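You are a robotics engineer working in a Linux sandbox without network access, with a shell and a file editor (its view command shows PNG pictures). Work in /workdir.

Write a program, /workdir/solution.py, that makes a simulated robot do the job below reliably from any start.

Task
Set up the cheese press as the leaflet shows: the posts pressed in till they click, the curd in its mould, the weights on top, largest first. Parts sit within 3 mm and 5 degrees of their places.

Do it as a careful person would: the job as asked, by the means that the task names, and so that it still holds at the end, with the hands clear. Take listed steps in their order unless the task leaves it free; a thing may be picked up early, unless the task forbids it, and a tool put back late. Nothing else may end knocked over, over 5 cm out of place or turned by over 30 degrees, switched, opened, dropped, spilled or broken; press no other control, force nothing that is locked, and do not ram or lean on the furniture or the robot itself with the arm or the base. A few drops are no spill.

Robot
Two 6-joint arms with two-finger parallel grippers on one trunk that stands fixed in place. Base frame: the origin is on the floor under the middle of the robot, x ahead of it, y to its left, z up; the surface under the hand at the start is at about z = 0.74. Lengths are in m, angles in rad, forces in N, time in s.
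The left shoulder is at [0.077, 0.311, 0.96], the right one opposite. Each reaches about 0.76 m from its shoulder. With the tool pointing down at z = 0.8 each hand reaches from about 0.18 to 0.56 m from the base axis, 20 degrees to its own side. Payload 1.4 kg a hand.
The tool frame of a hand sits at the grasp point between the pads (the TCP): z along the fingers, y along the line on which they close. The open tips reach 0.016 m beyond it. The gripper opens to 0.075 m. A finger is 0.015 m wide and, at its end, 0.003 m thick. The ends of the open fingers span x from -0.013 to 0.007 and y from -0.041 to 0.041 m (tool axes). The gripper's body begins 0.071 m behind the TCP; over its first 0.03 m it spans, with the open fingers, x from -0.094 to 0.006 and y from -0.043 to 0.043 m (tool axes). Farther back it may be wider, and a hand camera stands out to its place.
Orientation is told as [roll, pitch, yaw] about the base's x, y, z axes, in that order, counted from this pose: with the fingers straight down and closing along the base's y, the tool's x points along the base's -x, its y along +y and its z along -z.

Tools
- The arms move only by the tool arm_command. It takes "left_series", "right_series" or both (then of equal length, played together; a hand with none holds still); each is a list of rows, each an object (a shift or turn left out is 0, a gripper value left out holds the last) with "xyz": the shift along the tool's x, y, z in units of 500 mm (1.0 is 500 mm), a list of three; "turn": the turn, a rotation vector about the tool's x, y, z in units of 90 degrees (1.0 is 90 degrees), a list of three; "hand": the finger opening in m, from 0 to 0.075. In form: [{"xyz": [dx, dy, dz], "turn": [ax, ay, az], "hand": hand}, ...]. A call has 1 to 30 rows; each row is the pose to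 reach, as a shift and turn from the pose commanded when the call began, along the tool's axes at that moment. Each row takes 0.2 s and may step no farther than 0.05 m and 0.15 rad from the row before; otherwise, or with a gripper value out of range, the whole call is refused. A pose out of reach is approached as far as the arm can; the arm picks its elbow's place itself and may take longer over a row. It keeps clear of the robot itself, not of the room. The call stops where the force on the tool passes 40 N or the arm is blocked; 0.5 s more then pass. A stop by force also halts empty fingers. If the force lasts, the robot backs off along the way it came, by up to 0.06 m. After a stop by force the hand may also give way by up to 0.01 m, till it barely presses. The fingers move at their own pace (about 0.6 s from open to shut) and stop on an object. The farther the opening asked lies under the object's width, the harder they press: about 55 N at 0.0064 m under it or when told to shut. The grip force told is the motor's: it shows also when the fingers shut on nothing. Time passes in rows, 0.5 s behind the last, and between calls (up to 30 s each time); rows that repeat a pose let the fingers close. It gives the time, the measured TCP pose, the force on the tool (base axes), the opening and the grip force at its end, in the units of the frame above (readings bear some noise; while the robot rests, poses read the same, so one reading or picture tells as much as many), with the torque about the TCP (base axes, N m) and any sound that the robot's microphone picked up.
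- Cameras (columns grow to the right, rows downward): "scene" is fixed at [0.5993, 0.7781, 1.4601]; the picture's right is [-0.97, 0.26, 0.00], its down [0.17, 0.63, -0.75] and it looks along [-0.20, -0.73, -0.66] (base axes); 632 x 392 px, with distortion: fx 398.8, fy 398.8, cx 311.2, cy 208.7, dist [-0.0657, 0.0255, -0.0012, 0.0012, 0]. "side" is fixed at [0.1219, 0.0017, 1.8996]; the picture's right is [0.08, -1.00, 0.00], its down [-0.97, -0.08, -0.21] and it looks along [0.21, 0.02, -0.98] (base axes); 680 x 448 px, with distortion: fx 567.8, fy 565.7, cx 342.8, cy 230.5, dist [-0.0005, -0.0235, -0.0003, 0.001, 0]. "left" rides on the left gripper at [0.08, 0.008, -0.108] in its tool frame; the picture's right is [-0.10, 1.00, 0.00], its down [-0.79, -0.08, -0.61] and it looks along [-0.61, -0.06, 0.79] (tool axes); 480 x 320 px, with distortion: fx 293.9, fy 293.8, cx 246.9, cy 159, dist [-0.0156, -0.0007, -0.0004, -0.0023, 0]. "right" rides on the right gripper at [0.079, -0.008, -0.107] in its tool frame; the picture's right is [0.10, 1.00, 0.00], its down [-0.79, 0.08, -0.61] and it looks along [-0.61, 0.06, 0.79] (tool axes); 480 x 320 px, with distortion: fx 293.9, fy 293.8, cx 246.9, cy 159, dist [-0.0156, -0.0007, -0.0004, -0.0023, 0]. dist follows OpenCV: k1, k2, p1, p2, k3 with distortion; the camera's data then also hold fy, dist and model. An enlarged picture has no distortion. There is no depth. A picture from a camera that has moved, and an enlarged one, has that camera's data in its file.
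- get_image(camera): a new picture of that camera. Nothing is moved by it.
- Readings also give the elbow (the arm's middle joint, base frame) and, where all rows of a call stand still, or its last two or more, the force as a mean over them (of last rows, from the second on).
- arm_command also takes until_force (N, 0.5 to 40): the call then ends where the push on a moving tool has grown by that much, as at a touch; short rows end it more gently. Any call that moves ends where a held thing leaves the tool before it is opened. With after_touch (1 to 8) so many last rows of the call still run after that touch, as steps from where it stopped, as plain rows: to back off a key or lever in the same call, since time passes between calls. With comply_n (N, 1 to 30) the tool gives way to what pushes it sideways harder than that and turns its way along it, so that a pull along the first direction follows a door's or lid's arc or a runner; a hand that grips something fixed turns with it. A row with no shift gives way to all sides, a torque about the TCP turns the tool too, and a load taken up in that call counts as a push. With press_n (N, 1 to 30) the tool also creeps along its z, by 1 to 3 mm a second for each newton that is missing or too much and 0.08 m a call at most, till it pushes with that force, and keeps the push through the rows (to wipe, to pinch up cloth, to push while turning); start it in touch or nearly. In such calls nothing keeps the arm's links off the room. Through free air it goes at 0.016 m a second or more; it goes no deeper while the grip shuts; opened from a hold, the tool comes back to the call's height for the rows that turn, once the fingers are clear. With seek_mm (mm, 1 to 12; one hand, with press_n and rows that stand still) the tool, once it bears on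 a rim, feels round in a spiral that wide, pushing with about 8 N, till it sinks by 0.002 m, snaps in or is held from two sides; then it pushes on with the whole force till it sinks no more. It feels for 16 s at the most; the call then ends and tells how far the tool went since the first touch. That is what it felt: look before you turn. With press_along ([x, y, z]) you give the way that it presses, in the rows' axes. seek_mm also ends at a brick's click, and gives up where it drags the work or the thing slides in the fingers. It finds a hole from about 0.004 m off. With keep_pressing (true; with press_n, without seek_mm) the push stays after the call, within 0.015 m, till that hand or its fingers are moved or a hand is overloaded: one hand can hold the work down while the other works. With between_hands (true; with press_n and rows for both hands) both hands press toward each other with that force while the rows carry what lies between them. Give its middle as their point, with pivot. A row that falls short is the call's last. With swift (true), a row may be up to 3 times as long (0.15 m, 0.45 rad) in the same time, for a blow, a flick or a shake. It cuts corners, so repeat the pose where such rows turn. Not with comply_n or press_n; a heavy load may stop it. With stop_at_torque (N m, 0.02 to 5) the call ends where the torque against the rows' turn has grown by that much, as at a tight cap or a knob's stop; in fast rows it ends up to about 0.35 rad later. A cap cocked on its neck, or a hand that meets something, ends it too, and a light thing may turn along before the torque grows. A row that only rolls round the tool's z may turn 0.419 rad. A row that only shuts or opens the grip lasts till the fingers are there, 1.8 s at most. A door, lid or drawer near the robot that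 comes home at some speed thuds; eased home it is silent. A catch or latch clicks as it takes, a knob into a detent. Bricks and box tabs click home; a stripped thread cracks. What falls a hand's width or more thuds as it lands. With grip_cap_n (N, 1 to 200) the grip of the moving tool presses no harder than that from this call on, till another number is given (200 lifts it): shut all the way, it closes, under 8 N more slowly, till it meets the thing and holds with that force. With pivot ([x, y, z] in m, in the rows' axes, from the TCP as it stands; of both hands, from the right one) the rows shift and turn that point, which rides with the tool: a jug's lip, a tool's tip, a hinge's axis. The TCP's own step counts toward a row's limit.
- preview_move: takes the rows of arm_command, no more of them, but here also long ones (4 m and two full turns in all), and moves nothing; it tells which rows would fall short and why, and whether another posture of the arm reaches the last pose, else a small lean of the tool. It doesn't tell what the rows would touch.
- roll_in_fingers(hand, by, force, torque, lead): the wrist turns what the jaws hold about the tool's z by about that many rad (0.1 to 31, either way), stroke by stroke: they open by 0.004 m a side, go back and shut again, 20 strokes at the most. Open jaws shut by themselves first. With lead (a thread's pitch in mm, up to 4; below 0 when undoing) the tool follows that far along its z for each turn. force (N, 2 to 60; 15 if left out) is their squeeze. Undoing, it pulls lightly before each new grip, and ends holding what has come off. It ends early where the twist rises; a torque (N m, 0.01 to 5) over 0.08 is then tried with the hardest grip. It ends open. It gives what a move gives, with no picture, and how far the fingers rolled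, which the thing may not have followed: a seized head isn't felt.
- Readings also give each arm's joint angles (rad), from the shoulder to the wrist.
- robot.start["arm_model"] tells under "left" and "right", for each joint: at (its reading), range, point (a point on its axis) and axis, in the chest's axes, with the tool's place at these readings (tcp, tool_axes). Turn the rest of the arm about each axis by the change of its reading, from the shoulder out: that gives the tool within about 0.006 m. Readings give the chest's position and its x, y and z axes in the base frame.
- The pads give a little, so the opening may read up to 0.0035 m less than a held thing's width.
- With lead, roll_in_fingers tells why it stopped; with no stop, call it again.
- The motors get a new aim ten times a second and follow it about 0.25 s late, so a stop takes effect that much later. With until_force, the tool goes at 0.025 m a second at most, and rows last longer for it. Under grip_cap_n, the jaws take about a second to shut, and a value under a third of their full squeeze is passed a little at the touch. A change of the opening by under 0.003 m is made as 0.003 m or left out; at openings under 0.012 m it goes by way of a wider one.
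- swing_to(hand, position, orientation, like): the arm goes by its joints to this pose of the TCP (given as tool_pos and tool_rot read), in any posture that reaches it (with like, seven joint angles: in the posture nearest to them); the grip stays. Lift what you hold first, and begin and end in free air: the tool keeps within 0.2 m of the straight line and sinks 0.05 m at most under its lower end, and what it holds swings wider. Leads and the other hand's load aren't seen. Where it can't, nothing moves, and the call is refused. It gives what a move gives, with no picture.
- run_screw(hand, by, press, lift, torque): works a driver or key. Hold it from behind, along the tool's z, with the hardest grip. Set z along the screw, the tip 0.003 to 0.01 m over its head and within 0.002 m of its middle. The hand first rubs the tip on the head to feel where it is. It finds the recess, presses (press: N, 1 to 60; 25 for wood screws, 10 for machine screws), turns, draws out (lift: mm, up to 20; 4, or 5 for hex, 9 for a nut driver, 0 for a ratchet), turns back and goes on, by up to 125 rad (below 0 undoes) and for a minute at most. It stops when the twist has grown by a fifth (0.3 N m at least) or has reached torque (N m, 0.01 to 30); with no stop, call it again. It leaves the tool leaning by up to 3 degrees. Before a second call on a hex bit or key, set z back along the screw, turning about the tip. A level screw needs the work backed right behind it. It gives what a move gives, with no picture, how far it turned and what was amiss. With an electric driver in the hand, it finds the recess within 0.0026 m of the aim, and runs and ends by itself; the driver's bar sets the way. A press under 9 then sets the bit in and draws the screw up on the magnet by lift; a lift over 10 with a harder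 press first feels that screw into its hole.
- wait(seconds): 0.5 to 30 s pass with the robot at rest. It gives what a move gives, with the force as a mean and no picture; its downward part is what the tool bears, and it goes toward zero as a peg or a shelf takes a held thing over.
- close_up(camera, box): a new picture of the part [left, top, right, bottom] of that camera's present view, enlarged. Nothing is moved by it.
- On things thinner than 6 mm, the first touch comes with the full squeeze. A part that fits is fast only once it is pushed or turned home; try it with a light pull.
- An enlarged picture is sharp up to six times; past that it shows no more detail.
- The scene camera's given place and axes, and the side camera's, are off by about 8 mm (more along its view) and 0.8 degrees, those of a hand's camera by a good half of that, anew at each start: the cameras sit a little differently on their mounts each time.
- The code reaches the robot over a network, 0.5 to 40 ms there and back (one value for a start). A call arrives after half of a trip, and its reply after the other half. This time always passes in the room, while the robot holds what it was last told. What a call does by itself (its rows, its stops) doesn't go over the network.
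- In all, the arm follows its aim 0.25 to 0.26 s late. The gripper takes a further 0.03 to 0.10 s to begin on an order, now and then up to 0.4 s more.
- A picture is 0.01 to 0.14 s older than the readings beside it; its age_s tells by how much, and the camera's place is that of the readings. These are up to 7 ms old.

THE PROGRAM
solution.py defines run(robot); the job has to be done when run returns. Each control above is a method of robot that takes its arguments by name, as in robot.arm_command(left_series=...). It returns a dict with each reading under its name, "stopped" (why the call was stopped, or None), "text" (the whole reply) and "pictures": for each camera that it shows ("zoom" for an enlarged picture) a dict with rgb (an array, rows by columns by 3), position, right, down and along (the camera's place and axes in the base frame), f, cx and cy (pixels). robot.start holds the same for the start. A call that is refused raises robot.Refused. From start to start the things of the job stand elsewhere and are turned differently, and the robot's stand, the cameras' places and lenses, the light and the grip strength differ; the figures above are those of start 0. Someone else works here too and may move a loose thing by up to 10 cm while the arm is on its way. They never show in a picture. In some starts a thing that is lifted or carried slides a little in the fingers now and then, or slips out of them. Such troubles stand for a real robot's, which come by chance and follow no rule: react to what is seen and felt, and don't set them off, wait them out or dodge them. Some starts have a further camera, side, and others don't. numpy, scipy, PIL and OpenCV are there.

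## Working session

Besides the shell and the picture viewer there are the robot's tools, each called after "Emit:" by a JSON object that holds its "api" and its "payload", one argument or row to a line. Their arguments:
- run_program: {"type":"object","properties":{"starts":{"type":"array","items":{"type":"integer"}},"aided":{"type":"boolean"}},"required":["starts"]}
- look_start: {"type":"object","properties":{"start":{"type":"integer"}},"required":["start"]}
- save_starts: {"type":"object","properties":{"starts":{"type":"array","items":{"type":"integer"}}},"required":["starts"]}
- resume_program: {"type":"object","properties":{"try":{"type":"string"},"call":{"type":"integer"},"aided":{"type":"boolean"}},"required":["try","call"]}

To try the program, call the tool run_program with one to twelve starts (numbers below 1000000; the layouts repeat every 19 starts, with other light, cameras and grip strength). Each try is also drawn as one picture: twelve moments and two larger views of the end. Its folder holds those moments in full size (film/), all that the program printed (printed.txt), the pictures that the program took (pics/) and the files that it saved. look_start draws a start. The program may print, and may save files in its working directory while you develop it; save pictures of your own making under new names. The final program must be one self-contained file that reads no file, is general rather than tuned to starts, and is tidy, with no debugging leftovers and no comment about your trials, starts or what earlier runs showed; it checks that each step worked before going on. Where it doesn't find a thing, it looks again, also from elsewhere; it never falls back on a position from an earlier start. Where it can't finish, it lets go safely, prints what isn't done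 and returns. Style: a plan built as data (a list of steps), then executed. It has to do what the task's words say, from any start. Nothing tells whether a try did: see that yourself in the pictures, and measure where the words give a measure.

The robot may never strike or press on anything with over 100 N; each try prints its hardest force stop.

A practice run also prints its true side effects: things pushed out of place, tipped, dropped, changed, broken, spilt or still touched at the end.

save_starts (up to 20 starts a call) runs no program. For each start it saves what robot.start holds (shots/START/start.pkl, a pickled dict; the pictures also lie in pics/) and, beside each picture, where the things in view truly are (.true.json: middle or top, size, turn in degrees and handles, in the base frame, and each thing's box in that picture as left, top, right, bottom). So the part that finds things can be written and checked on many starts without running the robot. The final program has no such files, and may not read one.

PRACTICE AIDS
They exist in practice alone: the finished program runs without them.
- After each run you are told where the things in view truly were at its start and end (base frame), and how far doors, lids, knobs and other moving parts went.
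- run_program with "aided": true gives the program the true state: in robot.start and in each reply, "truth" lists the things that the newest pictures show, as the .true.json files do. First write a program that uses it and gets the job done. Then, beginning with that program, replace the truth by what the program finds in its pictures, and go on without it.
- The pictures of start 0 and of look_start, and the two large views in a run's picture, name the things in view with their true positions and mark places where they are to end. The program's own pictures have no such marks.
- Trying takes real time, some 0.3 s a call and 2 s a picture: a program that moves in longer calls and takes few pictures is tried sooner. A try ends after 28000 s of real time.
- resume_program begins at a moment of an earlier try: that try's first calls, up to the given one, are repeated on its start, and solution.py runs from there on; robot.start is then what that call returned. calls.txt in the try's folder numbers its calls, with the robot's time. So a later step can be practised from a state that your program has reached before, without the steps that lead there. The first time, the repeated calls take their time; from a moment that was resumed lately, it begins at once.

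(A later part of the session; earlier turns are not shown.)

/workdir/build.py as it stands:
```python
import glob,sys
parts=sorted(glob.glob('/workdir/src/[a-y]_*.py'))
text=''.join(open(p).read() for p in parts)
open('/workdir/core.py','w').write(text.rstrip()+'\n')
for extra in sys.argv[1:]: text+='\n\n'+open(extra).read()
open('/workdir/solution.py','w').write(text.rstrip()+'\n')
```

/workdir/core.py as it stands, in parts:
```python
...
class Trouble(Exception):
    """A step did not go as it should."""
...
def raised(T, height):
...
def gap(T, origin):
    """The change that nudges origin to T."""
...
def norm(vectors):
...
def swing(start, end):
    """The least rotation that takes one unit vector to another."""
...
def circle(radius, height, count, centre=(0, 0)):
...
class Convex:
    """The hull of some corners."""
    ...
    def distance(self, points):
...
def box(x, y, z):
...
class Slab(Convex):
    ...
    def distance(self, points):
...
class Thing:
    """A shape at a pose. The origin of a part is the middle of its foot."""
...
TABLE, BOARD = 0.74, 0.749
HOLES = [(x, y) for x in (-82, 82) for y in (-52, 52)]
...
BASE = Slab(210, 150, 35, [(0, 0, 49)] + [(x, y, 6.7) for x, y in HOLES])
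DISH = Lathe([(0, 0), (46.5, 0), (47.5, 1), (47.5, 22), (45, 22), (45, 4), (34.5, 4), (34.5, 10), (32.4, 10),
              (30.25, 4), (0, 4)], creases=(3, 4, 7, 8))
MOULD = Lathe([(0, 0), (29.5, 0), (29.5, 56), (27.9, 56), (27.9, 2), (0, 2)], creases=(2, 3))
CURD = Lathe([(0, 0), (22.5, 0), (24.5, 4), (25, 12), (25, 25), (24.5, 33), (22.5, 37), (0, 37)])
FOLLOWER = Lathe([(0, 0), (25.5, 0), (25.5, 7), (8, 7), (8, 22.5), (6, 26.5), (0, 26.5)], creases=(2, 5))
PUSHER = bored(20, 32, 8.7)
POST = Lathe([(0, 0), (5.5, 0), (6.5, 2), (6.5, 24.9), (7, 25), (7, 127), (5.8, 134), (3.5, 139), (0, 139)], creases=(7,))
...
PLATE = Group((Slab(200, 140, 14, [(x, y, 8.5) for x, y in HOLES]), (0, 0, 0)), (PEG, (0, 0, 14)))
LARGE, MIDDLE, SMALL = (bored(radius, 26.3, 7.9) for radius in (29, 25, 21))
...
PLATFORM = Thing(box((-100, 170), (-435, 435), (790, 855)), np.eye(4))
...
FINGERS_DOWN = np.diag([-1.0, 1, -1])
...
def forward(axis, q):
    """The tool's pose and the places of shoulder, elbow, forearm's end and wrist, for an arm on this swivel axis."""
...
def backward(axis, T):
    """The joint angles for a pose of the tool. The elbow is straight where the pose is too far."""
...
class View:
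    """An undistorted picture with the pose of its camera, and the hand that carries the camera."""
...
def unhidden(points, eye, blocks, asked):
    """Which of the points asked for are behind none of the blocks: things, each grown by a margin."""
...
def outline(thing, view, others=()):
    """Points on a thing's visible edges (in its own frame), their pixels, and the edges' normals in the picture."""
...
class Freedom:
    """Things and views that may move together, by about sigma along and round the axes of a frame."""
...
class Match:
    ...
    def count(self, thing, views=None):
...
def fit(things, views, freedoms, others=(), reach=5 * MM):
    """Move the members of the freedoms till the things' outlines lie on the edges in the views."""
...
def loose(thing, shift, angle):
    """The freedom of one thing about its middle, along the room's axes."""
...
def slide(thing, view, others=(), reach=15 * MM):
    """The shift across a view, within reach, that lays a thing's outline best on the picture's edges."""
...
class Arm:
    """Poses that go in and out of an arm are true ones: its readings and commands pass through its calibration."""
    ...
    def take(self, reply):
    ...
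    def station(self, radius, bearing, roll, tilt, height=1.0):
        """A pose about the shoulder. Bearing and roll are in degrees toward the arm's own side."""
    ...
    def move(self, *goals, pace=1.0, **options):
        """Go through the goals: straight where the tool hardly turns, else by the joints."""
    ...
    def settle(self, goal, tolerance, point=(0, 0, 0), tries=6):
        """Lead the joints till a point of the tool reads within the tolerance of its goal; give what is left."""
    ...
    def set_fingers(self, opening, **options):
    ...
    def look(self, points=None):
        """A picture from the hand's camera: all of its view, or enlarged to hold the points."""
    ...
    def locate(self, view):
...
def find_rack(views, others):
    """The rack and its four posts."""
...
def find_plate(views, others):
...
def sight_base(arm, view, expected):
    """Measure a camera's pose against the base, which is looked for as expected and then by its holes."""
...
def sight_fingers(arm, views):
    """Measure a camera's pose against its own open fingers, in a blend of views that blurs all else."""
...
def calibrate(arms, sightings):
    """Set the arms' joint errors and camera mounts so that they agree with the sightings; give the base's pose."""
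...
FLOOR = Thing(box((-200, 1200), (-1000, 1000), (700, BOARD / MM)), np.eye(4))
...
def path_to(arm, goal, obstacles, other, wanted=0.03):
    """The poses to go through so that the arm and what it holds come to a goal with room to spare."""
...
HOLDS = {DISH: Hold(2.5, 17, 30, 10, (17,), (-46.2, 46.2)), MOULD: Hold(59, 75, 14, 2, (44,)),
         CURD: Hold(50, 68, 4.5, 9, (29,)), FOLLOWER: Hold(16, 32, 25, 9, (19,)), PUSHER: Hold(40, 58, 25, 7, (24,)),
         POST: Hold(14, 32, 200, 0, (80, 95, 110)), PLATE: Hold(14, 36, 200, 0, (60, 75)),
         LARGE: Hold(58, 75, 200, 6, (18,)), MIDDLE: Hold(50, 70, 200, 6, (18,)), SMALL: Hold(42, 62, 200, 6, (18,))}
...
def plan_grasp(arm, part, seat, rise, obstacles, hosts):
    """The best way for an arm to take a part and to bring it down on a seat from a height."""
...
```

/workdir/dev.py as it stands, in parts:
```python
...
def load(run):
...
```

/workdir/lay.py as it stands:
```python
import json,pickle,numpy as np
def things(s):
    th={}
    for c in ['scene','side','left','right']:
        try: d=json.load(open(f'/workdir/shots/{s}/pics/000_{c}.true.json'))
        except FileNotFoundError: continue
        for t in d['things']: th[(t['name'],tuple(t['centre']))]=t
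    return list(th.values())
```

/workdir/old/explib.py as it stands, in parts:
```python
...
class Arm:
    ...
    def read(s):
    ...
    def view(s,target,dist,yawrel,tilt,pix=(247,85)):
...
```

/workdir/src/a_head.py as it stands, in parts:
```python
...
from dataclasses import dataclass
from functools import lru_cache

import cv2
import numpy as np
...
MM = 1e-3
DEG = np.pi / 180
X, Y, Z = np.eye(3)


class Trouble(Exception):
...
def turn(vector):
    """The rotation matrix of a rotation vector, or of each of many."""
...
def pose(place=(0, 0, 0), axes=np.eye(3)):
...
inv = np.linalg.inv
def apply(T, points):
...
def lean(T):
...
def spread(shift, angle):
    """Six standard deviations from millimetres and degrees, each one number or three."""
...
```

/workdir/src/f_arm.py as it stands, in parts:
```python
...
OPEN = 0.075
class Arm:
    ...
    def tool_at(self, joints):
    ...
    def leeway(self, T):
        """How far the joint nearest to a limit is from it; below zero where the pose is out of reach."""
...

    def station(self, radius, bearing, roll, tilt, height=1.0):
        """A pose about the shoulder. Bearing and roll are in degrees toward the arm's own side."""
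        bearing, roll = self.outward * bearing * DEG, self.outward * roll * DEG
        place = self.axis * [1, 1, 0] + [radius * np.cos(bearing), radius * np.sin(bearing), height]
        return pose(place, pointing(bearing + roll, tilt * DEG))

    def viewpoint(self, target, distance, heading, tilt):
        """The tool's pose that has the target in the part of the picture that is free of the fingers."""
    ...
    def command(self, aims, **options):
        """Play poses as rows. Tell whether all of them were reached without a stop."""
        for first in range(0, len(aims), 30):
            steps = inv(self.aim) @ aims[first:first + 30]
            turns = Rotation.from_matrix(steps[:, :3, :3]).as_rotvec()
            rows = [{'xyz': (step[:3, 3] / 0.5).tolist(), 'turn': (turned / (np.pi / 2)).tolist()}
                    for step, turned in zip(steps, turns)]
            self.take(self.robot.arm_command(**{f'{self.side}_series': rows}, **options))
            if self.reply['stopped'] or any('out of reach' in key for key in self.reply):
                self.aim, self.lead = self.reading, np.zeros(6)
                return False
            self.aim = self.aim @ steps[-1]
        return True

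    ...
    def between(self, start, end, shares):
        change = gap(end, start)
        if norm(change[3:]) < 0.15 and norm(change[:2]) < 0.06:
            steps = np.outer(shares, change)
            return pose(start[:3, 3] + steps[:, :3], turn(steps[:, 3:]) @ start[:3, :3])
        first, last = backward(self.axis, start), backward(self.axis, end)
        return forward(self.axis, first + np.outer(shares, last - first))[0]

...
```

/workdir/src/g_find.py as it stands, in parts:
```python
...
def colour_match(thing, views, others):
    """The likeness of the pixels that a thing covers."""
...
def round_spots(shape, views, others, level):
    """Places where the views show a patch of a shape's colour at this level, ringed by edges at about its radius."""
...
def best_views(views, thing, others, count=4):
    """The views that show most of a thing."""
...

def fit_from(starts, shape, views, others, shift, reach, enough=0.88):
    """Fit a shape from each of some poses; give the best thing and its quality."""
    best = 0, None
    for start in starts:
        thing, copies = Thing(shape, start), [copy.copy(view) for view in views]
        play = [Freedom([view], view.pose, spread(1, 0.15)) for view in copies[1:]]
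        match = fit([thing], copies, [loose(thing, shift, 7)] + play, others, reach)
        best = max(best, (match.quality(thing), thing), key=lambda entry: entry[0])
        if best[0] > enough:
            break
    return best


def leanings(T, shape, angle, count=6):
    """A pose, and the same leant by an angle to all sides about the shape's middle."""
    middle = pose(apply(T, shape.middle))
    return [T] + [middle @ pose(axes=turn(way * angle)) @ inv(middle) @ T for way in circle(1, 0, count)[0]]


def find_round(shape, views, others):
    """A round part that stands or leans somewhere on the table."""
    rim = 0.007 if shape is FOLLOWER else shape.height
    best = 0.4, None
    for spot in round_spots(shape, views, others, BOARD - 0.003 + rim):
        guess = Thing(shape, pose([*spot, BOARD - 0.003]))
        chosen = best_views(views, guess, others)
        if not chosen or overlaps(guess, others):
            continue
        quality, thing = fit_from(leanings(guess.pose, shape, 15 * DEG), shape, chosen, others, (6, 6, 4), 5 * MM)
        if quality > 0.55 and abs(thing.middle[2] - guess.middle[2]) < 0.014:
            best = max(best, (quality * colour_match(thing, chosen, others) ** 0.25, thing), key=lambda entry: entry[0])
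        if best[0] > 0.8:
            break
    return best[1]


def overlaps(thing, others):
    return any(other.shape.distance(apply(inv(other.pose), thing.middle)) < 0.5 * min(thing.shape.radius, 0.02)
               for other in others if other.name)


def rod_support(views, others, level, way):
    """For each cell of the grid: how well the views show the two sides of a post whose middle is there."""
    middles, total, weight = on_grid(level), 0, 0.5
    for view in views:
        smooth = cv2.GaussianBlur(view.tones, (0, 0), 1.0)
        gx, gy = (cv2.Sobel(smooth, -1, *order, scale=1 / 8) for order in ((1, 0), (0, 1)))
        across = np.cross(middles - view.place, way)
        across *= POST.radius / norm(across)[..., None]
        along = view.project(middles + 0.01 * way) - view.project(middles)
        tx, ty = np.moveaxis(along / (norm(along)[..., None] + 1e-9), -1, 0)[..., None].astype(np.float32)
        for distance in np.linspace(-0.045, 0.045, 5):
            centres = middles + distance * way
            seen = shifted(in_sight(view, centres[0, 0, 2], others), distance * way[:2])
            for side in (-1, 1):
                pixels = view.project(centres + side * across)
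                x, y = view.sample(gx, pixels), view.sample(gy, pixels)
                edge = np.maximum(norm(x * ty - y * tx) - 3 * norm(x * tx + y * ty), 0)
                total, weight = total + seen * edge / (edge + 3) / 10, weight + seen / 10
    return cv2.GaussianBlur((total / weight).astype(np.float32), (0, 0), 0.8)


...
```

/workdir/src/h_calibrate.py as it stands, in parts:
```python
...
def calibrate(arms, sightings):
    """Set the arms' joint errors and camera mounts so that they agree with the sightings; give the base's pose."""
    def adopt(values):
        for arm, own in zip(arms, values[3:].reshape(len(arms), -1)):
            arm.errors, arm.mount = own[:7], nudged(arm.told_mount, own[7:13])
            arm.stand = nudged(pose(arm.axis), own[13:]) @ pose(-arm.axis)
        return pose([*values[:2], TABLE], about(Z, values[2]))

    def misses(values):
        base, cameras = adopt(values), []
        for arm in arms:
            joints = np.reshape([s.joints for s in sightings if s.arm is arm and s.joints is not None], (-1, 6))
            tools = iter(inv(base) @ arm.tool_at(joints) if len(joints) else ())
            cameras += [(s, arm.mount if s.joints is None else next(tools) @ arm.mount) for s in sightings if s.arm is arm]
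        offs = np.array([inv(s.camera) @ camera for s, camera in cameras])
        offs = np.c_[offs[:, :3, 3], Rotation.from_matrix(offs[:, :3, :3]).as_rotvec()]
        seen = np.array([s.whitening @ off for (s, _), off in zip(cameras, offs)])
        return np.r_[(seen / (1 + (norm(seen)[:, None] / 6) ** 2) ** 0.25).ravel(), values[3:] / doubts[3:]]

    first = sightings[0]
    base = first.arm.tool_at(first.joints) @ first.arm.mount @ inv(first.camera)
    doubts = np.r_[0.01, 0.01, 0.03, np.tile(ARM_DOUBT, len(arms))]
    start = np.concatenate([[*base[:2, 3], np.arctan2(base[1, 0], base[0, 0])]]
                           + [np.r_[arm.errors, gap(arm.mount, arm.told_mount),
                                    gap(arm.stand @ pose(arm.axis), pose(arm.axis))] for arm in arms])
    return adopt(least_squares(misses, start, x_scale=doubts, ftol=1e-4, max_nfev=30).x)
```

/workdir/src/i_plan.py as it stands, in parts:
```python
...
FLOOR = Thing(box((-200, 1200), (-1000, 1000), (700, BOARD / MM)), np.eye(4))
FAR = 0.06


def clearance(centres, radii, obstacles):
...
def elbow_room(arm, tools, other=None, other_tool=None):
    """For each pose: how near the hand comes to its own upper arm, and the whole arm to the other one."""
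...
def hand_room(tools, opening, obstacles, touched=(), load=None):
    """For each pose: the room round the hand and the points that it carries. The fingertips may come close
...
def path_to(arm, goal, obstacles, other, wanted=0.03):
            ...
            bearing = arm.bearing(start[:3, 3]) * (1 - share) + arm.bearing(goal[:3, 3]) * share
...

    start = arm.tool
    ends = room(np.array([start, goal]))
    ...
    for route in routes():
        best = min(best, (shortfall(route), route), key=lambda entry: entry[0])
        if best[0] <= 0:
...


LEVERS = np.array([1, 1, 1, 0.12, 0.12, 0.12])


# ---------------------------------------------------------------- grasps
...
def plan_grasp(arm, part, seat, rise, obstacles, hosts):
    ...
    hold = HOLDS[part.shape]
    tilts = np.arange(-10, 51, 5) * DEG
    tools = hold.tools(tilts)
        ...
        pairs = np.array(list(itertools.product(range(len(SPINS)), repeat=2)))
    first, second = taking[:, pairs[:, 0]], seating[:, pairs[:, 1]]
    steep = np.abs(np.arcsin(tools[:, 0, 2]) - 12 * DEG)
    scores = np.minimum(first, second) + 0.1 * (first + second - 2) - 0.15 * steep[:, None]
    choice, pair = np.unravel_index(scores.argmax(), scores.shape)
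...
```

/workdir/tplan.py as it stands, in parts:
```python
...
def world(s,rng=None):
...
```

```bash
cd /workdir; python - <<'E'
p='src/g_find.py';s=open(p).read()
a=s.index('def fit_from');b=s.index('def rod_support')
s=s[:a]+'''def fit_from(starts, shape, views, others, shift, reach, enough=0.88):
    """Fit a shape from each of some poses; give the best quality and its thing. Standing upright counts for more."""
    best = 0, None
    for start in starts:
        thing, copies = Thing(shape, start), [copy.copy(view) for view in views]
        play = [Freedom([view], view.pose, spread(1, 0.15)) for view in copies[1:]]
        match = fit([thing], copies, [loose(thing, shift, 7)] + play, others, reach)
        best = max(best, (match.quality(thing) - 0.04 * (lean(thing.pose) > 5 * DEG), thing), key=first)
        if best[0] > enough:
            break
    return best


def leanings(T, shape, angle, count=6):
    """A pose set upright, and then leant by an angle to all sides, about the shape's middle."""
    middle = apply(T, shape.middle)
    return [pose(middle, turn(way * angle)) @ pose(-shape.middle) for way in [0 * Z, *circle(1, 0, count)[0]]]


def find_round(shapes, views, others):
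    """Round parts of one colour that stand or lean somewhere on the table."""
    level, candidates = BOARD - 0.003, []
    for shape in shapes:
        for spot in round_spots(shape, views, others, level + (0.007 if shape is FOLLOWER else shape.height)):
            guess = Thing(shape, pose([*spot, level]))
            chosen = best_views(views, guess, others)
            if not chosen or overlaps(guess, others):
                continue
            quality, thing = fit_from(leanings(guess.pose, shape, 15 * DEG), shape, chosen, others, (6, 6, 4), 5 * MM)
            if quality > 0.55 and abs(thing.middle[2] - guess.middle[2]) < 0.014:
                candidates.append((quality * colour_match(thing, chosen, others) ** 0.25, thing))
                if candidates[-1][0] > 0.8 and len(shapes) == 1:
                    break
    found = {}
    for score, thing in sorted(candidates, key=first, reverse=True):
        if score > 0.4 and thing.shape not in found and not overlaps(thing, found.values()):
            found[thing.shape] = thing
    return found


def overlaps(thing, others):
    return any(other.shape.distance(apply(inv(other.pose), thing.middle)) < 0.5 * min(thing.shape.radius, 0.02)
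               for other in others if other is not PLATFORM)


'''+s[b:]
s=s.replace("key=lambda entry: entry[0]","key=first")
open(p,'w').write(s)
p='src/a_head.py';s=open(p).read()
s=s.replace("from functools import lru_cache\n","from functools import lru_cache\nfrom operator import itemgetter\n").replace("X, Y, Z = np.eye(3)\n","X, Y, Z = np.eye(3)\nfirst = itemgetter(0)\n")
open(p,'w').write(s)
p='src/i_plan.py';s=open(p).read()
s=s.replace("key=lambda entry: entry[0]","key=first")
s=s.replace("    first, second = taking[:, pairs[:, 0]], seating[:, pairs[:, 1]]\n","    taking, seating = taking[:, pairs[:, 0]], seating[:, pairs[:, 1]]\n").replace("np.minimum(first, second) + 0.1 * (first + second - 2)","np.minimum(taking, seating) + 0.1 * (taking + seating - 2)")
s=s.replace("np.arange(-10, 51, 5) * DEG","np.arange(-35, 56, 5) * DEG")
s=s.replace('''LEVERS = np.array([1, 1, 1, 0.12, 0.12, 0.12])

''','''def vantages(arm, target, distance, heading, tilt, obstacles, other, other_tool=None):
    """Free poses from which a camera has a target in view, those nearest to the one asked for first."""
    farther, turned, tilted = (grid.ravel() for grid in np.meshgrid(
        np.arange(-0.06, 0.15, 0.02), np.arange(-90, 91, 15) * DEG, np.arange(-30, 36, 5) * DEG))
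    tools = arm.viewpoint(target, distance + farther, heading + turned, tilt + tilted)
    tools = tools[np.argsort(np.hypot(farther / 0.03, np.hypot(turned / (25 * DEG), tilted / (10 * DEG))))]
    tools = tools[arm.leeway(tools) > 0.06][:400]
    if len(tools):
        tools = tools[(hand_room(tools, OPEN, obstacles) > 0.035) & (elbow_room(arm, tools) > 0.025)
                      & (elbow_room(arm, tools, other, other_tool) > 0.025)]
    return tools

''').replace("FAR = 0.06\n","FAR = 0.06\nLEVERS = np.array([1, 1, 1, 0.12, 0.12, 0.12])  # from a shift and a turn to the way that the hand sweeps\n")
open(p,'w').write(s)
p='src/f_arm.py';s=open(p).read()
s=s.replace("for first in range(0, len(aims), 30):","for begin in range(0, len(aims), 30):").replace("aims[first:first + 30]","aims[begin:begin + 30]")
s=s.replace("""        first, last = backward(self.axis, start), backward(self.axis, end)
        return forward(self.axis, first + np.outer(shares, last - first))[0]""","""        start, end = backward(self.axis, start), backward(self.axis, end)
        return forward(self.axis, start + np.outer(shares, end - start))[0]""")
s=s.replace("height=1.0","height=0.98")
open(p,'w').write(s)
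p='src/h_calibrate.py';s=open(p).read()
s=s.replace("""    first = sightings[0]
    base = first.arm.tool_at(first.joints) @ first.arm.mount @ inv(first.camera)""","""    some = sightings[0]
    base = some.arm.tool_at(some.joints) @ some.arm.mount @ inv(some.camera)""")
open(p,'w').write(s)
E
grep -n "first" src/*.py | grep -v "key=first" | cut -c1-150
```

```text
src/a_head.py:3:Each arm first calibrates its joints and its camera on the press's base. The
src/a_head.py:23:first = itemgetter(0)
src/c_parts.py:48:    for side, (first, last) in itertools.product((-1, 1), ((0, 3), (2, 6), (5, 9))):
src/c_parts.py:49:        pieces.append(Convex([(x, side * (opening_mm / 2 + out), z) for z, far, thickness in FINGER[first:last]
src/g_find.py:24:    for first, second in itertools.permutations(spots, 2):
src/g_find.py:25:        stretch = (second - first) / (holes[1] - holes[0])
src/g_find.py:28:        misses = np.abs(first + (holes - holes[0])[:, None] * stretch - spots)
src/i_plan.py:93:    """Free poses from which a camera has a target in view, those nearest to the one asked for first."""
```

```bash
cd /workdir; sed -i 's/^first = itemgetter(0)/by_score = itemgetter(0)/; s/key=first/key=by_score/g' src/*.py
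cat > src/j_job.py <<'E'
# ---------------------------------------------------------------- the plan

@dataclass(frozen=True)
class Step:
    """Heights and places are in millimetres."""
    part: str
    guide: str        # the part that centres it
    seat: tuple       # where its foot ends, in the guide's frame
    mouth: float      # how high over the seat its foot is when it meets the guide
    drop: float = 0   # how high over the seat it is let go
    click: bool = False


def leaflet_steps(holes):
    return [Step('dish', 'base', (0, 0, 29), mouth=6),
            Step('mould', 'dish', (0, 0, 4), mouth=8),
            Step('curd', 'mould', (0, 0, 2), mouth=54, drop=35),
            Step('follower', 'mould', (0, 0, 39), mouth=17),
            Step('pusher', 'follower', (0, 0, 7), mouth=20),
            *(Step(f'post {i + 1}', 'base', (*hole, 10), mouth=25, click=True) for i, hole in enumerate(holes)),
            Step('plate', 'base', (0, 0, 111), mouth=38),
            Step('large weight', 'plate', (0, 0, 14), mouth=86),
            Step('middle weight', 'plate', (0, 0, 40.3), mouth=60),
            Step('small weight', 'plate', (0, 0, 66.6), mouth=33)]


ROUND_PARTS = [{DISH: 'dish'}, {MOULD: 'mould'}, {CURD: 'curd'}, {FOLLOWER: 'follower'}, {PUSHER: 'pusher'},
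               {LARGE: 'large weight', MIDDLE: 'middle weight', SMALL: 'small weight'}]

# Stations from which the table is surveyed: radius, bearing, roll, tilt.
SURVEY = [(0.2, 65, -75, -5), (0.24, 40, -40, -5), (0.33, 35, 0, 3), (0.33, 20, 0, 20), (0.33, -10, 0, 20),
          (0.33, -40, 0, 20), (0.33, -35, 0, 3), (0.33, 0, 0, 3), (0.24, -5, 0, -3), (0.25, -50, -30, -5),
          (0.22, -35, 85, -5), (0.2, 10, 80, -5)]
REST = (0.22, 35, 0, 0)

# Views of the base for the calibration: distance, roll, tilt.
CALIBRATION = [(0.30, -70, 15), (0.38, -40, 35), (0.29, -10, 0), (0.36, 20, 25), (0.29, 75, 5), (0.36, 55, 35),
               (0.42, 0, 40), (0.25, 0, 20)]


# ---------------------------------------------------------------- the work

class Workplace:
    """The two arms and what they know of the table."""

    def __init__(self, robot):
        self.arms = [Arm(robot, 'left'), Arm(robot, 'right')]
        self.things = {}
        self.fixtures = [FLOOR, PLATFORM]
        self.seated = []

    @property
    def obstacles(self):
        return self.fixtures + list(self.things.values())

    @property
    def scenery(self):
        return [PLATFORM] + list(self.things.values())

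    def other(self, arm):
        return self.arms[arm is self.arms[0]]

    def go(self, arm, goal):
        arrived = arm.move(*path_to(arm, goal, self.obstacles, self.other(arm)))
        if arm.held:
            arm.held.pose = arm.tool @ arm.grip
        if not arrived:
            raise Trouble(f'the {arm.side} arm was stopped: {arm.reply["stopped"]}')

    def rest(self, arm):
        self.go(arm, arm.station(*REST))

    def regard(self, arm, target, distance, heading, tilt):
        """Bring a camera to where it sees a target, about as asked."""
        tools = vantages(arm, target, distance, heading, tilt, self.obstacles, self.other(arm))
        if len(tools):
            self.go(arm, tools[0])
        return len(tools) > 0

    # ------------------------------------------------------------ learning the table

    def survey(self, arm, shift=0):
        views = []
        for radius, bearing, roll, tilt in SURVEY:
            tool = arm.station(radius, bearing + shift, roll, tilt)
            if arm.leeway(tool) > 0.02 and hand_room(tool[None], OPEN, self.obstacles)[0] > 0.025:
                self.go(arm, tool)
                views.append(arm.look())
        self.rest(arm)
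        return views

    def learn(self):
        """Survey the table, calibrate the arms on the base, and find the parts."""
        for arm in self.arms:
            arm.move(arm.station(*REST))
        surveys = {arm: self.survey(arm) for arm in self.arms}
        sightings, base = [], None

        def sight(arm, view):
            nonlocal base
            arm.locate(view)
            if base is None or len(outline(Thing(BASE, base), view, [PLATFORM])[0]) > 60:
                sighting = sight_base(arm, view, base)
                if sighting:
                    sightings.append(sighting)
                    base = calibrate(self.arms, sightings)

        for arm, views in surveys.items():
            for view in views:
                sight(arm, view)
        if base is None:
            raise Trouble('the base is not found')
        unknown = Thing(box((170, 1000), (-800, 800), (700, 890)), np.eye(4))
        self.fixtures.append(unknown)
        for arm, views in surveys.items():
            closer = []
            for distance, roll, tilt in CALIBRATION:
                target = apply(base, Z * BASE.height)
                if self.regard(arm, target, distance, arm.bearing(target) + arm.outward * roll * DEG, tilt * DEG):
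                    closer.append(arm.look())
                    sight(arm, closer[-1])
            self.rest(arm)
            sightings += filter(None, [sight_fingers(arm, views + closer)])
        self.fixtures.remove(unknown)
        self.things['base'] = Thing(BASE, calibrate(self.arms, sightings))
        self.take_stock([arm.locate(view) for arm, views in surveys.items() for view in views])
        far = max(thing.place[0] for name, thing in self.things.items() if name in ('rack', 'base')) / MM + 45
        self.fixtures.append(Thing(Convex([(x, y, z) for y in (-300, 300) for x, z in (
            (far, 740), (far + 135, 1010), (far + 400, 1010), (far + 400, 740))]), np.eye(4)))

    def take_stock(self, views):
        """Look in the views for the parts whose places are not known."""
        if 'rack' not in self.things:
            found = find_rack(views, self.scenery)
            if found:
                self.things['rack'] = found[0]
                self.things.update({f'post {i + 1}': post for i, post in enumerate(found[1])})
        if 'plate' not in self.things:
            found = find_plate(views, self.scenery)
            if found:
                self.things['plate'] = found
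        for names in ROUND_PARTS:
            shapes = [shape for shape, name in names.items() if name not in self.things]
            self.things.update({names[shape]: thing for shape, thing in find_round(shapes, views, self.scenery).items()})

    # ------------------------------------------------------------ taking a part

    def spot(self, part, views, reach):
        """Measure a part anew near where it was; tell whether it is there."""
        others = [thing for thing in self.scenery if thing is not part]
        start = pose(slide(part, views[0], others, 2 * reach)) @ part.pose
        starts = [start, part.pose]
        if part.shape not in (PLATE, POST):
            starts += leanings(start, part.shape, 15 * DEG)
        quality, found = fit_from(starts, part.shape, views, others, 5, reach)
        self.note('spot', quality, part, found)
        if quality > 0.5:
            part.pose = found.pose
        return quality > 0.5

    def grasp_for(self, step, arms):
        part = self.things[step.part]
        seat, rise = raised(self.seat(step), step.drop * MM), (step.mouth - step.drop + 20) * MM
        hosts = [self.things['base']] + self.seated
        return max((plan_grasp(arm, part, seat, rise, self.obstacles, hosts) for arm in arms), key=lambda g: g.score)

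    def seat(self, step):
        base = self.things['base']
        guide = self.things[step.guide]
        return pose(apply(guide.pose, np.array(step.seat) * MM), base.pose[:3, :3])

    def pick(self, step):
        part = self.things[step.part]
        hold = HOLDS[part.shape]
        grasp = self.grasp_for(step, self.arms)
        arm = grasp.arm
        if norm(gap(self.other(arm).tool, self.other(arm).station(*REST))[:3]) > 0.02:
            self.rest(self.other(arm))
        arm.drift = np.eye(4)
        tool = grasp.source @ grasp.tool
        heading = np.arctan2(-tool[0, 1], tool[1, 1])
        self.regard(arm, part.middle, 0.24 + part.shape.size, heading, 10 * DEG)
        around = apply(part.pose, part.shape.skin * 1.5)
        far = arm.look(around)
        if not self.spot(part, [far], 6 * MM):
            raise Trouble(f'the {step.part} is not where it was')
        grasp = self.grasp_for(step, [arm])
        part.pose = grasp.source
        arm.set_fingers(hold.opening * MM)
        self.go(arm, raised(part.pose @ grasp.tool, 0.055))
        for height in (0.055, 0.0):
            view = arm.look(apply(part.pose, part.shape.skin * 1.2))
            if not self.spot(part, [view, far], 3 * MM):
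                raise Trouble(f'the {step.part} is not where it was')
            part.pose = respun(part, grasp.source)
            tool = part.pose @ grasp.tool
            if height:
                arm.move(raised(tool, 0.025))
                arm.settle(raised(tool, 0.025), 1.5 * MM)
            arm.move(tool, pace=0.5)
            arm.settle(tool, 1 * MM)
        arm.set_fingers(0, grip_cap_n=hold.force)
        self.note('closed', arm)
        arm.held, arm.grip = part, inv(arm.tool) @ part.pose
        arm.grip[1, 3] = inv(grasp.tool)[1, 3]
        arm.move(raised(arm.tool, 0.055), pace=0.5)
        part.pose = arm.tool @ arm.grip
        view = arm.look(apply(part.pose, part.shape.skin * 1.2))
        match = fit([part], [view], [Freedom([part], arm.tool, spread((2, 0.7, 2), (1.5, 4, 1.5)))], self.scenery, 3 * MM)
        self.note('lifted', arm, match.quality(part))
        arm.grip = inv(arm.tool) @ part.pose
        return grasp

    # ------------------------------------------------------------ seating it

    def post_watcher(self, arm, step, tool):
        """Bring the idle hand to where it sees the seat and the part's foot past the working hand."""
        watcher, part, seat = self.other(arm), arm.held, self.seat(step)
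        mouth = raised(seat, step.mouth * MM)
        hand = Thing(arm.hand.shape, tool)
        blocks = [(thing, 2 * MM) for thing in self.scenery + [hand] if thing is not part]
        points = apply(raised(mouth, 5 * MM), part.shape.skin)
        target = mouth[:3, 3]
        tools = vantages(watcher, target, 0.32, watcher.bearing(target), 30 * DEG, self.obstacles, arm, tool)[:120]
        own = target - apply(tool, arm.mount[:3, 3])

        def worth(rank):
            eye = apply(tools[rank], watcher.mount[:3, 3])
            across = norm(np.cross(own, target - eye)) / norm(own) / norm(target - eye)
            return unhidden(points, eye, blocks, np.ones(len(points), bool)).mean() + across - 0.002 * rank

        self.go(watcher, tools[max(range(len(tools)), key=worth)])

    def measure(self, arm, step, reach):
        """Look with both hands; correct what is known of the working hand, of its part and of the guide."""
        watcher, part, guide, base = self.other(arm), arm.held, self.things[step.guide], self.things['base']
        hand, before = arm.hand, arm.tool
        part.pose = before @ arm.grip
        points = np.vstack([apply(thing.pose, thing.shape.skin) for thing in (part, base)])
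        own, side = arm.look(points), watcher.look(points)
        seen_from = side.pose
        freedoms = [Freedom([own, hand, part], before, spread(2, 0.4)), Freedom([side], side.pose, spread(2, 0.3)),
                    Freedom([part], before, spread((2, 0.7, 2), (1.5, 4, 1.5)))]
        things = [part, base]
        if guide is not base:
            things.append(guide)
            freedoms.append(loose(guide, 0.7, 0.3))
        match = fit(things, [own, side], freedoms, self.scenery + [hand], reach)
        self.note('measure', arm, step, match, things, own, side, hand, before, seen_from)
        arm.drift = hand.pose @ inv(before) @ arm.drift
        watcher.drift = side.pose @ inv(seen_from) @ watcher.drift
        arm.grip = inv(hand.pose) @ part.pose

    def place(self, step, grasp):
        arm, part = grasp.arm, self.things[step.part]

        def tool_at(height):
            return raised(self.seat(step), height * MM) @ grasp.spin @ inv(arm.grip)

        def bring(height, tolerance):
            arm.move(tool_at(height), pace=0.5)
            miss = arm.settle(tool_at(height), tolerance, arm.grip[:3, 3])
            self.note('settled', miss)

        self.post_watcher(arm, step, tool_at(step.mouth))
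        self.go(arm, tool_at(step.mouth + 20))
        self.measure(arm, step, 5 * MM)
        for _ in range(4):
            bring(step.mouth + 4, 0.6 * MM)
            self.measure(arm, step, 2 * MM)
            if norm((part.place - self.seat(step)[:3, 3])[:2]) < 1 * MM:
                break
        last = step.drop + 1 + 8 * step.click
        for height in np.linspace(step.mouth + 4, last, 2 + int((step.mouth - last) / 10))[1:]:
            arm.move(tool_at(height), pace=0.5)
            self.note('down', arm, step)
        self.measure(arm, step, 2 * MM)
        if step.click:
            down = arm.tool[2, :3] * -1
            arm.take(arm.robot.arm_command(**{f'{arm.side}_series': [{}] * 8}, press_n=25, press_along=down.tolist()))
            arm.aim = arm.reading
            self.note('pressed', arm, step)
            self.measure(arm, step, 2 * MM)
        arm.set_fingers(min(HOLDS[part.shape].width + 12, 75) * MM)
        arm.held, arm.lead = None, np.zeros(6)
        part.pose = pose(-Z * (part.place[2] - self.seat(step)[2, 3])) @ part.pose
        self.seated.append(part)
        arm.move(raised(arm.tool, 0.04), pace=0.5)
        self.note('released', arm, step)

    def note(self, *args):
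        pass


def respun(part, like):
    """A part's pose, turned about its own axis to be most like another."""
    if part.shape is PLATE:
        return part.pose
    return pose(part.place, swing(like[:3, 2], part.pose[:3, 2]) @ like[:3, :3])


def run(robot):
    place = Workplace(robot)
    place.learn()
    base = place.things['base']
    holes = sorted(HOLES, key=lambda hole: -norm(apply(base.pose, np.r_[hole, 0] * MM) - place.arms[0].axis))
    place.note('learnt')
    for step in leaflet_steps(holes):
        place.note('step', step)
        place.place(step, place.pick(step))
    for arm in place.arms:
        place.rest(arm)
E
cat > devlog.py <<'E'
import pickle as _pickle, time as _time, traceback as _tb
_L = open('notes.txt', 'w')
def _say(*a): print(*a, file=_L, flush=True)
np.set_printoptions(precision=1, suppress=True, linewidth=200)
class Logged:
    def __init__(s, robot):
        s._r = robot; s.start = robot.start; s.Refused = robot.Refused; s.calls = []
    def __getattr__(s, name):
        f = getattr(s._r, name)
        def call(**kw):
            try: r = f(**kw)
            except s.Refused as e:
                s.calls.append((name, kw, {'refused': str(e)})); raise
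            d = dict(r)
            if d.get('pictures'): d['pictures'] = {k: {a: b for a, b in p.items() if a != 'rgb'} for k, p in d['pictures'].items()}
            s.calls.append((name, kw, d))
            odd = {k: v for k, v in d.items() if name != 'close_up' and v and not k.startswith(('left_', 'right_', 'chest', 'text', 'pictures', 'truth')) and k != 't' and 'joints allow' not in k}
            if odd: _say('   #%d' % len(s.calls), odd)
            return r
        return call
_K = np.array([1e3] * 3 + [57.3] * 3)
def _note(self, kind, *a):
    n = '#%d' % len(self.arms[0].robot.calls)
    if kind == 'spot': _say(n, 'spot q %.2f' % a[0], (a[2].middle - a[1].middle) * 1e3, 'lean %.1f z %.1f' % (lean(a[2].pose) / DEG, a[2].place[2] * 1e3))
    elif kind == 'closed': _say(n, 'closed %.1f mm %.1f N' % (a[0].opening * 1e3, a[0].reply[a[0].side + '_finger_force']))
    elif kind == 'lifted': _say(n, 'lifted q %.2f' % a[1], gap(inv(a[0].tool) @ a[0].held.pose, a[0].grip) * _K, 'open %.1f' % (a[0].opening * 1e3))
    elif kind == 'measure':
        arm, step, m, things, own, side, hand, before, seen = a
        _say(n, 'meas', ' '.join('%d/%d' % tuple(m.count(t, [v])) for t in things for v in (own, side)), 'hand', (gap(hand.pose, before) * _K)[:3], 'grip', gap(inv(hand.pose) @ arm.held.pose, arm.grip) * _K,
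             'off', (arm.held.place - self.seat(step)[:3, 3]) * 1e3, 'lean %.1f' % (lean(arm.held.pose) / DEG))
    elif kind == 'settled': _say(n, 'settled %.1f' % (a[0] * 1e3))
    elif kind in ('down', 'pressed'): _say(n, kind, (apply(a[0].tool, a[0].grip[:3, 3]) - self.seat(a[1])[:3, 3]) * 1e3, 'F', np.array(a[0].reply[a[0].side + '_force']))
    elif kind == 'step': _say(n, '=====', a[0].part)
    elif kind == 'learnt':
        for k, t in self.things.items(): _say(k, t.middle * 1e3, '%.0f' % (lean(t.pose) / DEG))
    else: _say(n, kind, *[x for x in a if isinstance(x, (str, float, int, np.ndarray))])
Workplace.note = _note
_run = run
def run(robot):
    r = Logged(robot); t = _time.time(); c = _time.process_time()
    try: _run(r)
    except Exception: print('CRASH', _tb.format_exc()[-500:]); _say(_tb.format_exc())
    finally:
        print('calls', len(r.calls), 'real', round(_time.time() - t), 'cpu', round(_time.process_time() - c))
        _pickle.dump({'start': r.start, 'calls': r.calls}, open('log.pkl', 'wb'))
E
python build.py devlog.py; cat > fake.py <<'E'
# offline smoke test: a robot with perfect joints and black pictures, true things put in by hand
from tplan import *
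import core
class Fake:
    class Refused(Exception): pass
    def __init__(s,start):
        s.start=start;s.state=dict(start);s.state['stopped']=None;s.calls=[];s.T={};s.rows=0
        for k in('left','right'): s.T[k]=pose(start[k+'_tool_pos'],Rotation.from_euler('xyz',start[k+'_tool_rot']).as_matrix()@FINGERS_DOWN)
        s.M={k:inv(s.T[k])@View(start['pictures'][k]).pose for k in s.T}
    def arm_command(s,**kw):
        s.calls.append(kw)
        for k in s.T:
            T0=s.T[k]
            for r in kw.get(k+'_series',[]):
                T=T0@pose(np.array(r.get('xyz',[0,0,0]))*.5,turn(np.array(r.get('turn',[0.,0,0]))*np.pi/2));g=gap(T,s.T[k]);s.rows+=1
                assert norm(g[:3])<=0.05 and norm(g[3:])<=0.15,g
                s.T[k]=T
                if 'hand' in r: s.state[k+'_gripper_width']=r['hand'] or s.width
            s.state[k+'_tool_pos']=s.T[k][:3,3];s.state[k+'_tool_rot']=Rotation.from_matrix(s.T[k][:3,:3]@FINGERS_DOWN).as_euler('xyz')
        return dict(s.state)
    def close_up(s,camera,box):
        s.calls.append(box);C=s.T[camera]@s.M[camera];z=480/(box[2]-box[0])
        return {'pictures':{'zoom':dict(rgb=np.zeros((320,480,3),np.uint8),f=294*z,cx=(247-box[0])*z,cy=(159-box[1])*z,position=C[:3,3],right=C[:3,0],down=C[:3,1],along=C[:3,2])}}
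def one(s):
    r=Fake(pickle.load(open(f'shots/{s}/start.pkl','rb')));P=Workplace(r);W=world(s);t=time.time()
    for a in P.arms: a.move(a.station(*REST))
    P.things={{'large':'large weight','middle':'middle weight','small':'small weight'}.get(k,k) if 'post' not in k else f'post {int(k[4])+1}':v for k,v in W.items()}
    n=[len(P.survey(a)) for a in P.arms]
    P.spot=lambda *a:True
    holes=sorted(HOLES,key=lambda h:-norm(apply(W['base'].pose,np.r_[h,0]*MM)-P.arms[0].axis));o=''
    for step in leaflet_steps(holes):
        r.width=HOLDS[P.things[step.part].shape].width*MM
        try: g=P.pick(step);P.place(step,g);o+=g.arm.side[0]
        except Trouble as e: o+=f' {step.part}: {e}';break
    return f'{s} {n} {o} calls {len(r.calls)} rows {r.rows} t {time.time()-t:.0f}'
if __name__=='__main__':
    with mp.Pool(2) as P:
        for l in P.imap(one,eval(sys.argv[1])): print(l,flush=True)
E
export OMP_NUM_THREADS=1; python fake.py "[0,6]"
```

```text
0 [12, 12] lllllllllrrrr calls 416 rows 1775 t 19
6 [12, 12] lllllllllrrrr calls 417 rows 1773 t 15
```

Emit:
{"api": "run_program", "payload": {
  "starts": [38,42,48,40],
  "aided": true
}}

```text
start 38: the program ran to its end; ended at 669 s after 603 calls; force stops 1, the hardest at 40 N; side effects: none; picture: runs/008_start38/film.png
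truly, at the start (base frame, m): cheese press base middle [0.355, -0.038, 0.757], turned 177.0 degrees; whey dish middle [0.329, 0.154, 0.76], turned 76.0 degrees; cheese mould middle [0.43, 0.147, 0.777], turned -90.0 degrees; round of curd middle [0.495, 0.408, 0.758], turned 69.0 degrees; follower middle [0.325, 0.328, 0.762], turned -54.0 degrees; pusher block middle [0.42, 0.32, 0.765], turned -103.0 degrees; pressing plate middle [0.515, -0.384, 0.799], turned 115.0 degrees; large press weight middle [0.33, -0.307, 0.762], turned -90.0 degrees; middle press weight middle [0.278, -0.441, 0.761], turned 25.0 degrees; small press weight middle [0.33, -0.218, 0.762], turned -90.0 degrees; press post middle [0.51, 0.32, 0.818], turned -90.0 degrees; press post middle [0.51, 0.26, 0.818], turned -90.0 degrees; press post middle [0.51, 0.2, 0.818], turned -90.0 degrees; press post middle [0.51, 0.14, 0.818], turned -90.0 degrees; right cheese board middle [0.405, -0.31, 0.744], turned -90.0 degrees; left cheese board middle [0.405, 0.23, 0.755], turned -90.0 degrees
truly, at the end (base frame, m): cheese press base middle [0.355, -0.038, 0.757], turned 177.0 degrees; whey dish middle [0.334, 0.176, 0.76], turned 74.0 degrees; cheese mould middle [0.359, -0.043, 0.797], turned -111.0 degrees; round of curd middle [0.359, -0.044, 0.791], turned 5.0 degrees; follower middle [0.359, -0.044, 0.823], turned -109.0 degrees; pusher block middle [0.36, -0.045, 0.835], turned -157.0 degrees; pressing plate middle [0.515, -0.384, 0.799], turned 115.0 degrees; large press weight middle [0.33, -0.307, 0.762], turned -90.0 degrees; middle press weight middle [0.278, -0.441, 0.761], turned 25.0 degrees; small press weight middle [0.33, -0.218, 0.762], turned -90.0 degrees; press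 post middle [0.517, 0.315, 0.819], turned -97.0 degrees; press post middle [0.313, -0.156, 0.782], turned -153.0 degrees; press post middle [0.44, 0.009, 0.825], turned -115.0 degrees; press post middle [0.434, -0.094, 0.826], turned -107.0 degrees; right cheese board middle [0.405, -0.31, 0.744], turned -90.0 degrees; left cheese board middle [0.405, 0.23, 0.755], turned -90.0 degrees
CRASH Traceback (most recent call last):
  File "solution.py", line 1523, in run
    try: _run(r)
         ~~~~^^^
  File "solution.py", line 1478, in run
    place.place(step, place.pick(step))
                      ~~~~~~~~~~^^^^^^
  File "solution.py", line 1362, in pick
    raise Trouble(f'the {step.part} is not where it was')
<run_path>.Trouble: the plate is not where it was

calls 603 real 766 cpu 72

start 42: the program ran to its end; ended at 629 s after 541 calls; force stops 0; side effects: none; picture: runs/008_start42/film.png
truly, at the start (base frame, m): cheese press base middle [0.363, 0.017, 0.757], turned -100.0 degrees; whey dish middle [0.261, 0.223, 0.76], turned 47.0 degrees; cheese mould middle [0.38, 0.197, 0.777], turned -90.0 degrees; round of curd middle [0.489, 0.455, 0.758], turned -121.0 degrees; follower middle [0.24, 0.373, 0.762], turned -170.0 degrees; pusher block middle [0.367, 0.334, 0.765], turned -85.0 degrees; pressing plate middle [0.417, -0.26, 0.799], turned -90.0 degrees; large press weight middle [0.264, -0.31, 0.762], turned 81.0 degrees; middle press weight middle [0.266, -0.393, 0.76], turned -113.0 degrees; small press weight middle [0.28, -0.168, 0.762], turned -90.0 degrees; press post middle [0.46, 0.37, 0.818], turned -90.0 degrees; press post middle [0.46, 0.31, 0.818], turned -90.0 degrees; press post middle [0.46, 0.25, 0.818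], turned -90.0 degrees; press post middle [0.46, 0.19, 0.818], turned -90.0 degrees; left cheese board middle [0.355, 0.28, 0.755], turned -90.0 degrees; right cheese board middle [0.355, -0.26, 0.744], turned -90.0 degrees
truly, at the end (base frame, m): cheese press base middle [0.363, 0.017, 0.757], turned -100.0 degrees; whey dish middle [0.363, 0.016, 0.78], turned 17.0 degrees; cheese mould middle [0.364, 0.016, 0.801], turned -108.0 degrees; round of curd middle [0.365, 0.017, 0.795], turned -180.0 degrees; follower middle [0.365, 0.015, 0.827], turned 127.0 degrees; pusher block middle [0.365, 0.015, 0.839], turned -130.0 degrees; pressing plate middle [0.417, -0.26, 0.799], turned -90.0 degrees; large press weight middle [0.264, -0.31, 0.762], turned 81.0 degrees; middle press weight middle [0.266, -0.393, 0.76], turned -113.0 degrees; small press weight middle [0.28, -0.168, 0.762], turned -90.0 degrees; press post middle [0.449, 0.125, 0.747], turned -112.0 degrees; press post middle [0.469, 0.319, 0.819], turned -90.0 degrees; press post middle [0.313, -0.166, 0.762], turned -147.0 degrees; press post middle [0.4, -0.073, 0.825], turned -123.0 degrees; right cheese board middle [0.355, -0.26, 0.744], turned -90.0 degrees; cheese press leaflet middle [0.646, -0.03, 0.873], turned -81.0 degrees
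CRASH Traceback (most recent call last):
  File "solution.py", line 1523, in run
    try: _run(r)
         ~~~~^^^
  File "solution.py", line 1478, in run
    place.place(step, place.pick(step))
                      ~~~~~~~~~~^^^^^^
  File "solution.py", line 1362, in pick
    raise Trouble(f'the {step.part} is not where it was')
<run_path>.Trouble: the plate is not where it was

calls 541 real 722 cpu 75

start 48: the program ran to its end; ended at 170 s after 100 calls; force stops 0; side effects: none; picture: runs/008_start48/film.png
truly, at the start (base frame, m): cheese press base middle [0.437, 0.054, 0.757], turned 152.0 degrees; whey dish middle [0.346, 0.27, 0.76], turned 110.0 degrees; cheese mould middle [0.453, 0.271, 0.777], turned -176.0 degrees; round of curd middle [0.546, 0.511, 0.758], turned -68.0 degrees; follower middle [0.337, 0.416, 0.762], turned 12.0 degrees; pusher block middle [0.48, 0.335, 0.765], turned -90.0 degrees; pressing plate middle [0.56, -0.284, 0.799], turned 63.0 degrees; large press weight middle [0.341, -0.224, 0.762], turned 17.0 degrees; middle press weight middle [0.32, -0.311, 0.762], turned -35.0 degrees; small press weight middle [0.384, -0.143, 0.762], turned -102.0 degrees; press post middle [0.56, 0.42, 0.818], turned -90.0 degrees; press post middle [0.56, 0.36, 0.818], turned -90.0 degrees; press post middle [0.56, 0.3, 0.818], turned -90.0 degrees; press post middle [0.56, 0.24, 0.818], turned -90.0 degrees; left cheese board middle [0.455, 0.33, 0.755], turned -90.0 degrees; right cheese board middle [0.455, -0.21, 0.744], turned -90.0 degrees
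truly, at the end (base frame, m): cheese press base middle [0.437, 0.054, 0.757], turned 152.0 degrees; whey dish middle [0.33, 0.307, 0.76], turned 109.0 degrees; cheese mould middle [0.453, 0.271, 0.777], turned -176.0 degrees; round of curd middle [0.546, 0.511, 0.758], turned -68.0 degrees; follower middle [0.337, 0.416, 0.762], turned 12.0 degrees; pusher block middle [0.48, 0.335, 0.765], turned -90.0 degrees; pressing plate middle [0.56, -0.284, 0.799], turned 63.0 degrees; large press weight middle [0.341, -0.224, 0.762], turned 17.0 degrees; middle press weight middle [0.32, -0.311, 0.762], turned -35.0 degrees; small press weight middle [0.384, -0.143, 0.762], turned -102.0 degrees; press post middle [0.56, 0.42, 0.818], turned -90.0 degrees; press post middle [0.56, 0.36, 0.818], turned -90.0 degrees; press post middle [0.56, 0.3, 0.818], turned -90.0 degrees; press post middle [0.56, 0.24, 0.818], turned -90.0 degrees; left cheese board middle [0.455, 0.33, 0.755], turned -90.0 degrees; right cheese board middle [0.455, -0.21, 0.744], turned -90.0 degrees
CRASH ion.py", line 1478, in run
    place.place(step, place.pick(step))
    ~~~~~~~~~~~^^^^^^^^^^^^^^^^^^^^^^^^
  File "solution.py", line 1434, in place
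    self.go(arm, tool_at(step.mouth + 20))
    ~~~~~~~^^^^^^^^^^^^^^^^^^^^^^^^^^^^^^^
  File "solution.py", line 1236, in go
    raise Trouble(f'the {arm.side} arm was stopped: {arm.reply["stopped"]}')
<run_path>.Trouble: the left arm was stopped: stopped in row 6 (left hand): the held thing left the tool; the commanded pose is now the measured one

calls 100 real 214 cpu 51

start 40: the program ran to its end; ended at 635 s after 588 calls; force stops 0; side effects: none; picture: runs/008_start40/film.png
truly, at the start (base frame, m): cheese press base middle [0.43, -0.002, 0.757], turned -76.0 degrees; whey dish middle [0.425, 0.215, 0.76], turned -90.0 degrees; cheese mould middle [0.53, 0.197, 0.777], turned -90.0 degrees; round of curd middle [0.531, 0.385, 0.767], turned 40.0 degrees; follower middle [0.399, 0.37, 0.762], turned -14.0 degrees; pusher block middle [0.525, 0.259, 0.765], turned 2.0 degrees; pressing plate middle [0.581, -0.349, 0.799], turned 177.0 degrees; large press weight middle [0.425, -0.27, 0.762], turned -89.0 degrees; middle press weight middle [0.356, -0.376, 0.761], turned -11.0 degrees; small press weight middle [0.424, -0.181, 0.762], turned -89.0 degrees; press post middle [0.61, 0.37, 0.818], turned -90.0 degrees; press post middle [0.61, 0.31, 0.818], turned -90.0 degrees; press post middle [0.61, 0.25, 0.818], turned -90.0 degrees; press post middle [0.61, 0.19, 0.818], turned -90.0 degrees; right cheese board middle [0.5, -0.271, 0.744], turned -89.0 degrees; left cheese board middle [0.505, 0.28, 0.755], turned -90.0 degrees
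truly, at the end (base frame, m): cheese press base middle [0.43, -0.003, 0.757], turned -76.0 degrees; whey dish middle [0.431, -0.004, 0.78], turned -110.0 degrees; cheese mould middle [0.432, -0.004, 0.801], turned -102.0 degrees; round of curd middle [0.433, -0.004, 0.795], turned 2.0 degrees; follower middle [0.433, -0.004, 0.827], turned -59.0 degrees; pusher block middle [0.434, -0.005, 0.839], turned -38.0 degrees; pressing plate middle [0.581, -0.349, 0.799], turned 177.0 degrees; large press weight middle [0.425, -0.27, 0.762], turned -89.0 degrees; middle press weight middle [0.356, -0.376, 0.761], turned -11.0 degrees; small press weight middle [0.424, -0.181, 0.762], turned -89.0 degrees; press post middle [0.455, 0.067, 0.779], turned -106.0 degrees; press post middle [0.461, 0.089, 0.826], turned -129.0 degrees; press post middle [0.399, -0.095, 0.826], turned -126.0 degrees; press post middle [0.5, -0.07, 0.826], turned -126.0 degrees; right cheese board middle [0.5, -0.271, 0.744], turned -89.0 degrees; cheese press leaflet middle [0.786, -0.007, 0.873], turned -83.0 degrees
CRASH Traceback (most recent call last):
  File "solution.py", line 1523, in run
    try: _run(r)
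         ~~~~^^^
  File "solution.py", line 1478, in run
    place.place(step, place.pick(step))
                      ~~~~~~~~~~^^^^^^
  File "solution.py", line 1362, in pick
    raise Trouble(f'the {step.part} is not where it was')
<run_path>.Trouble: the plate is not where it was

calls 588 real 757 cpu 66
```

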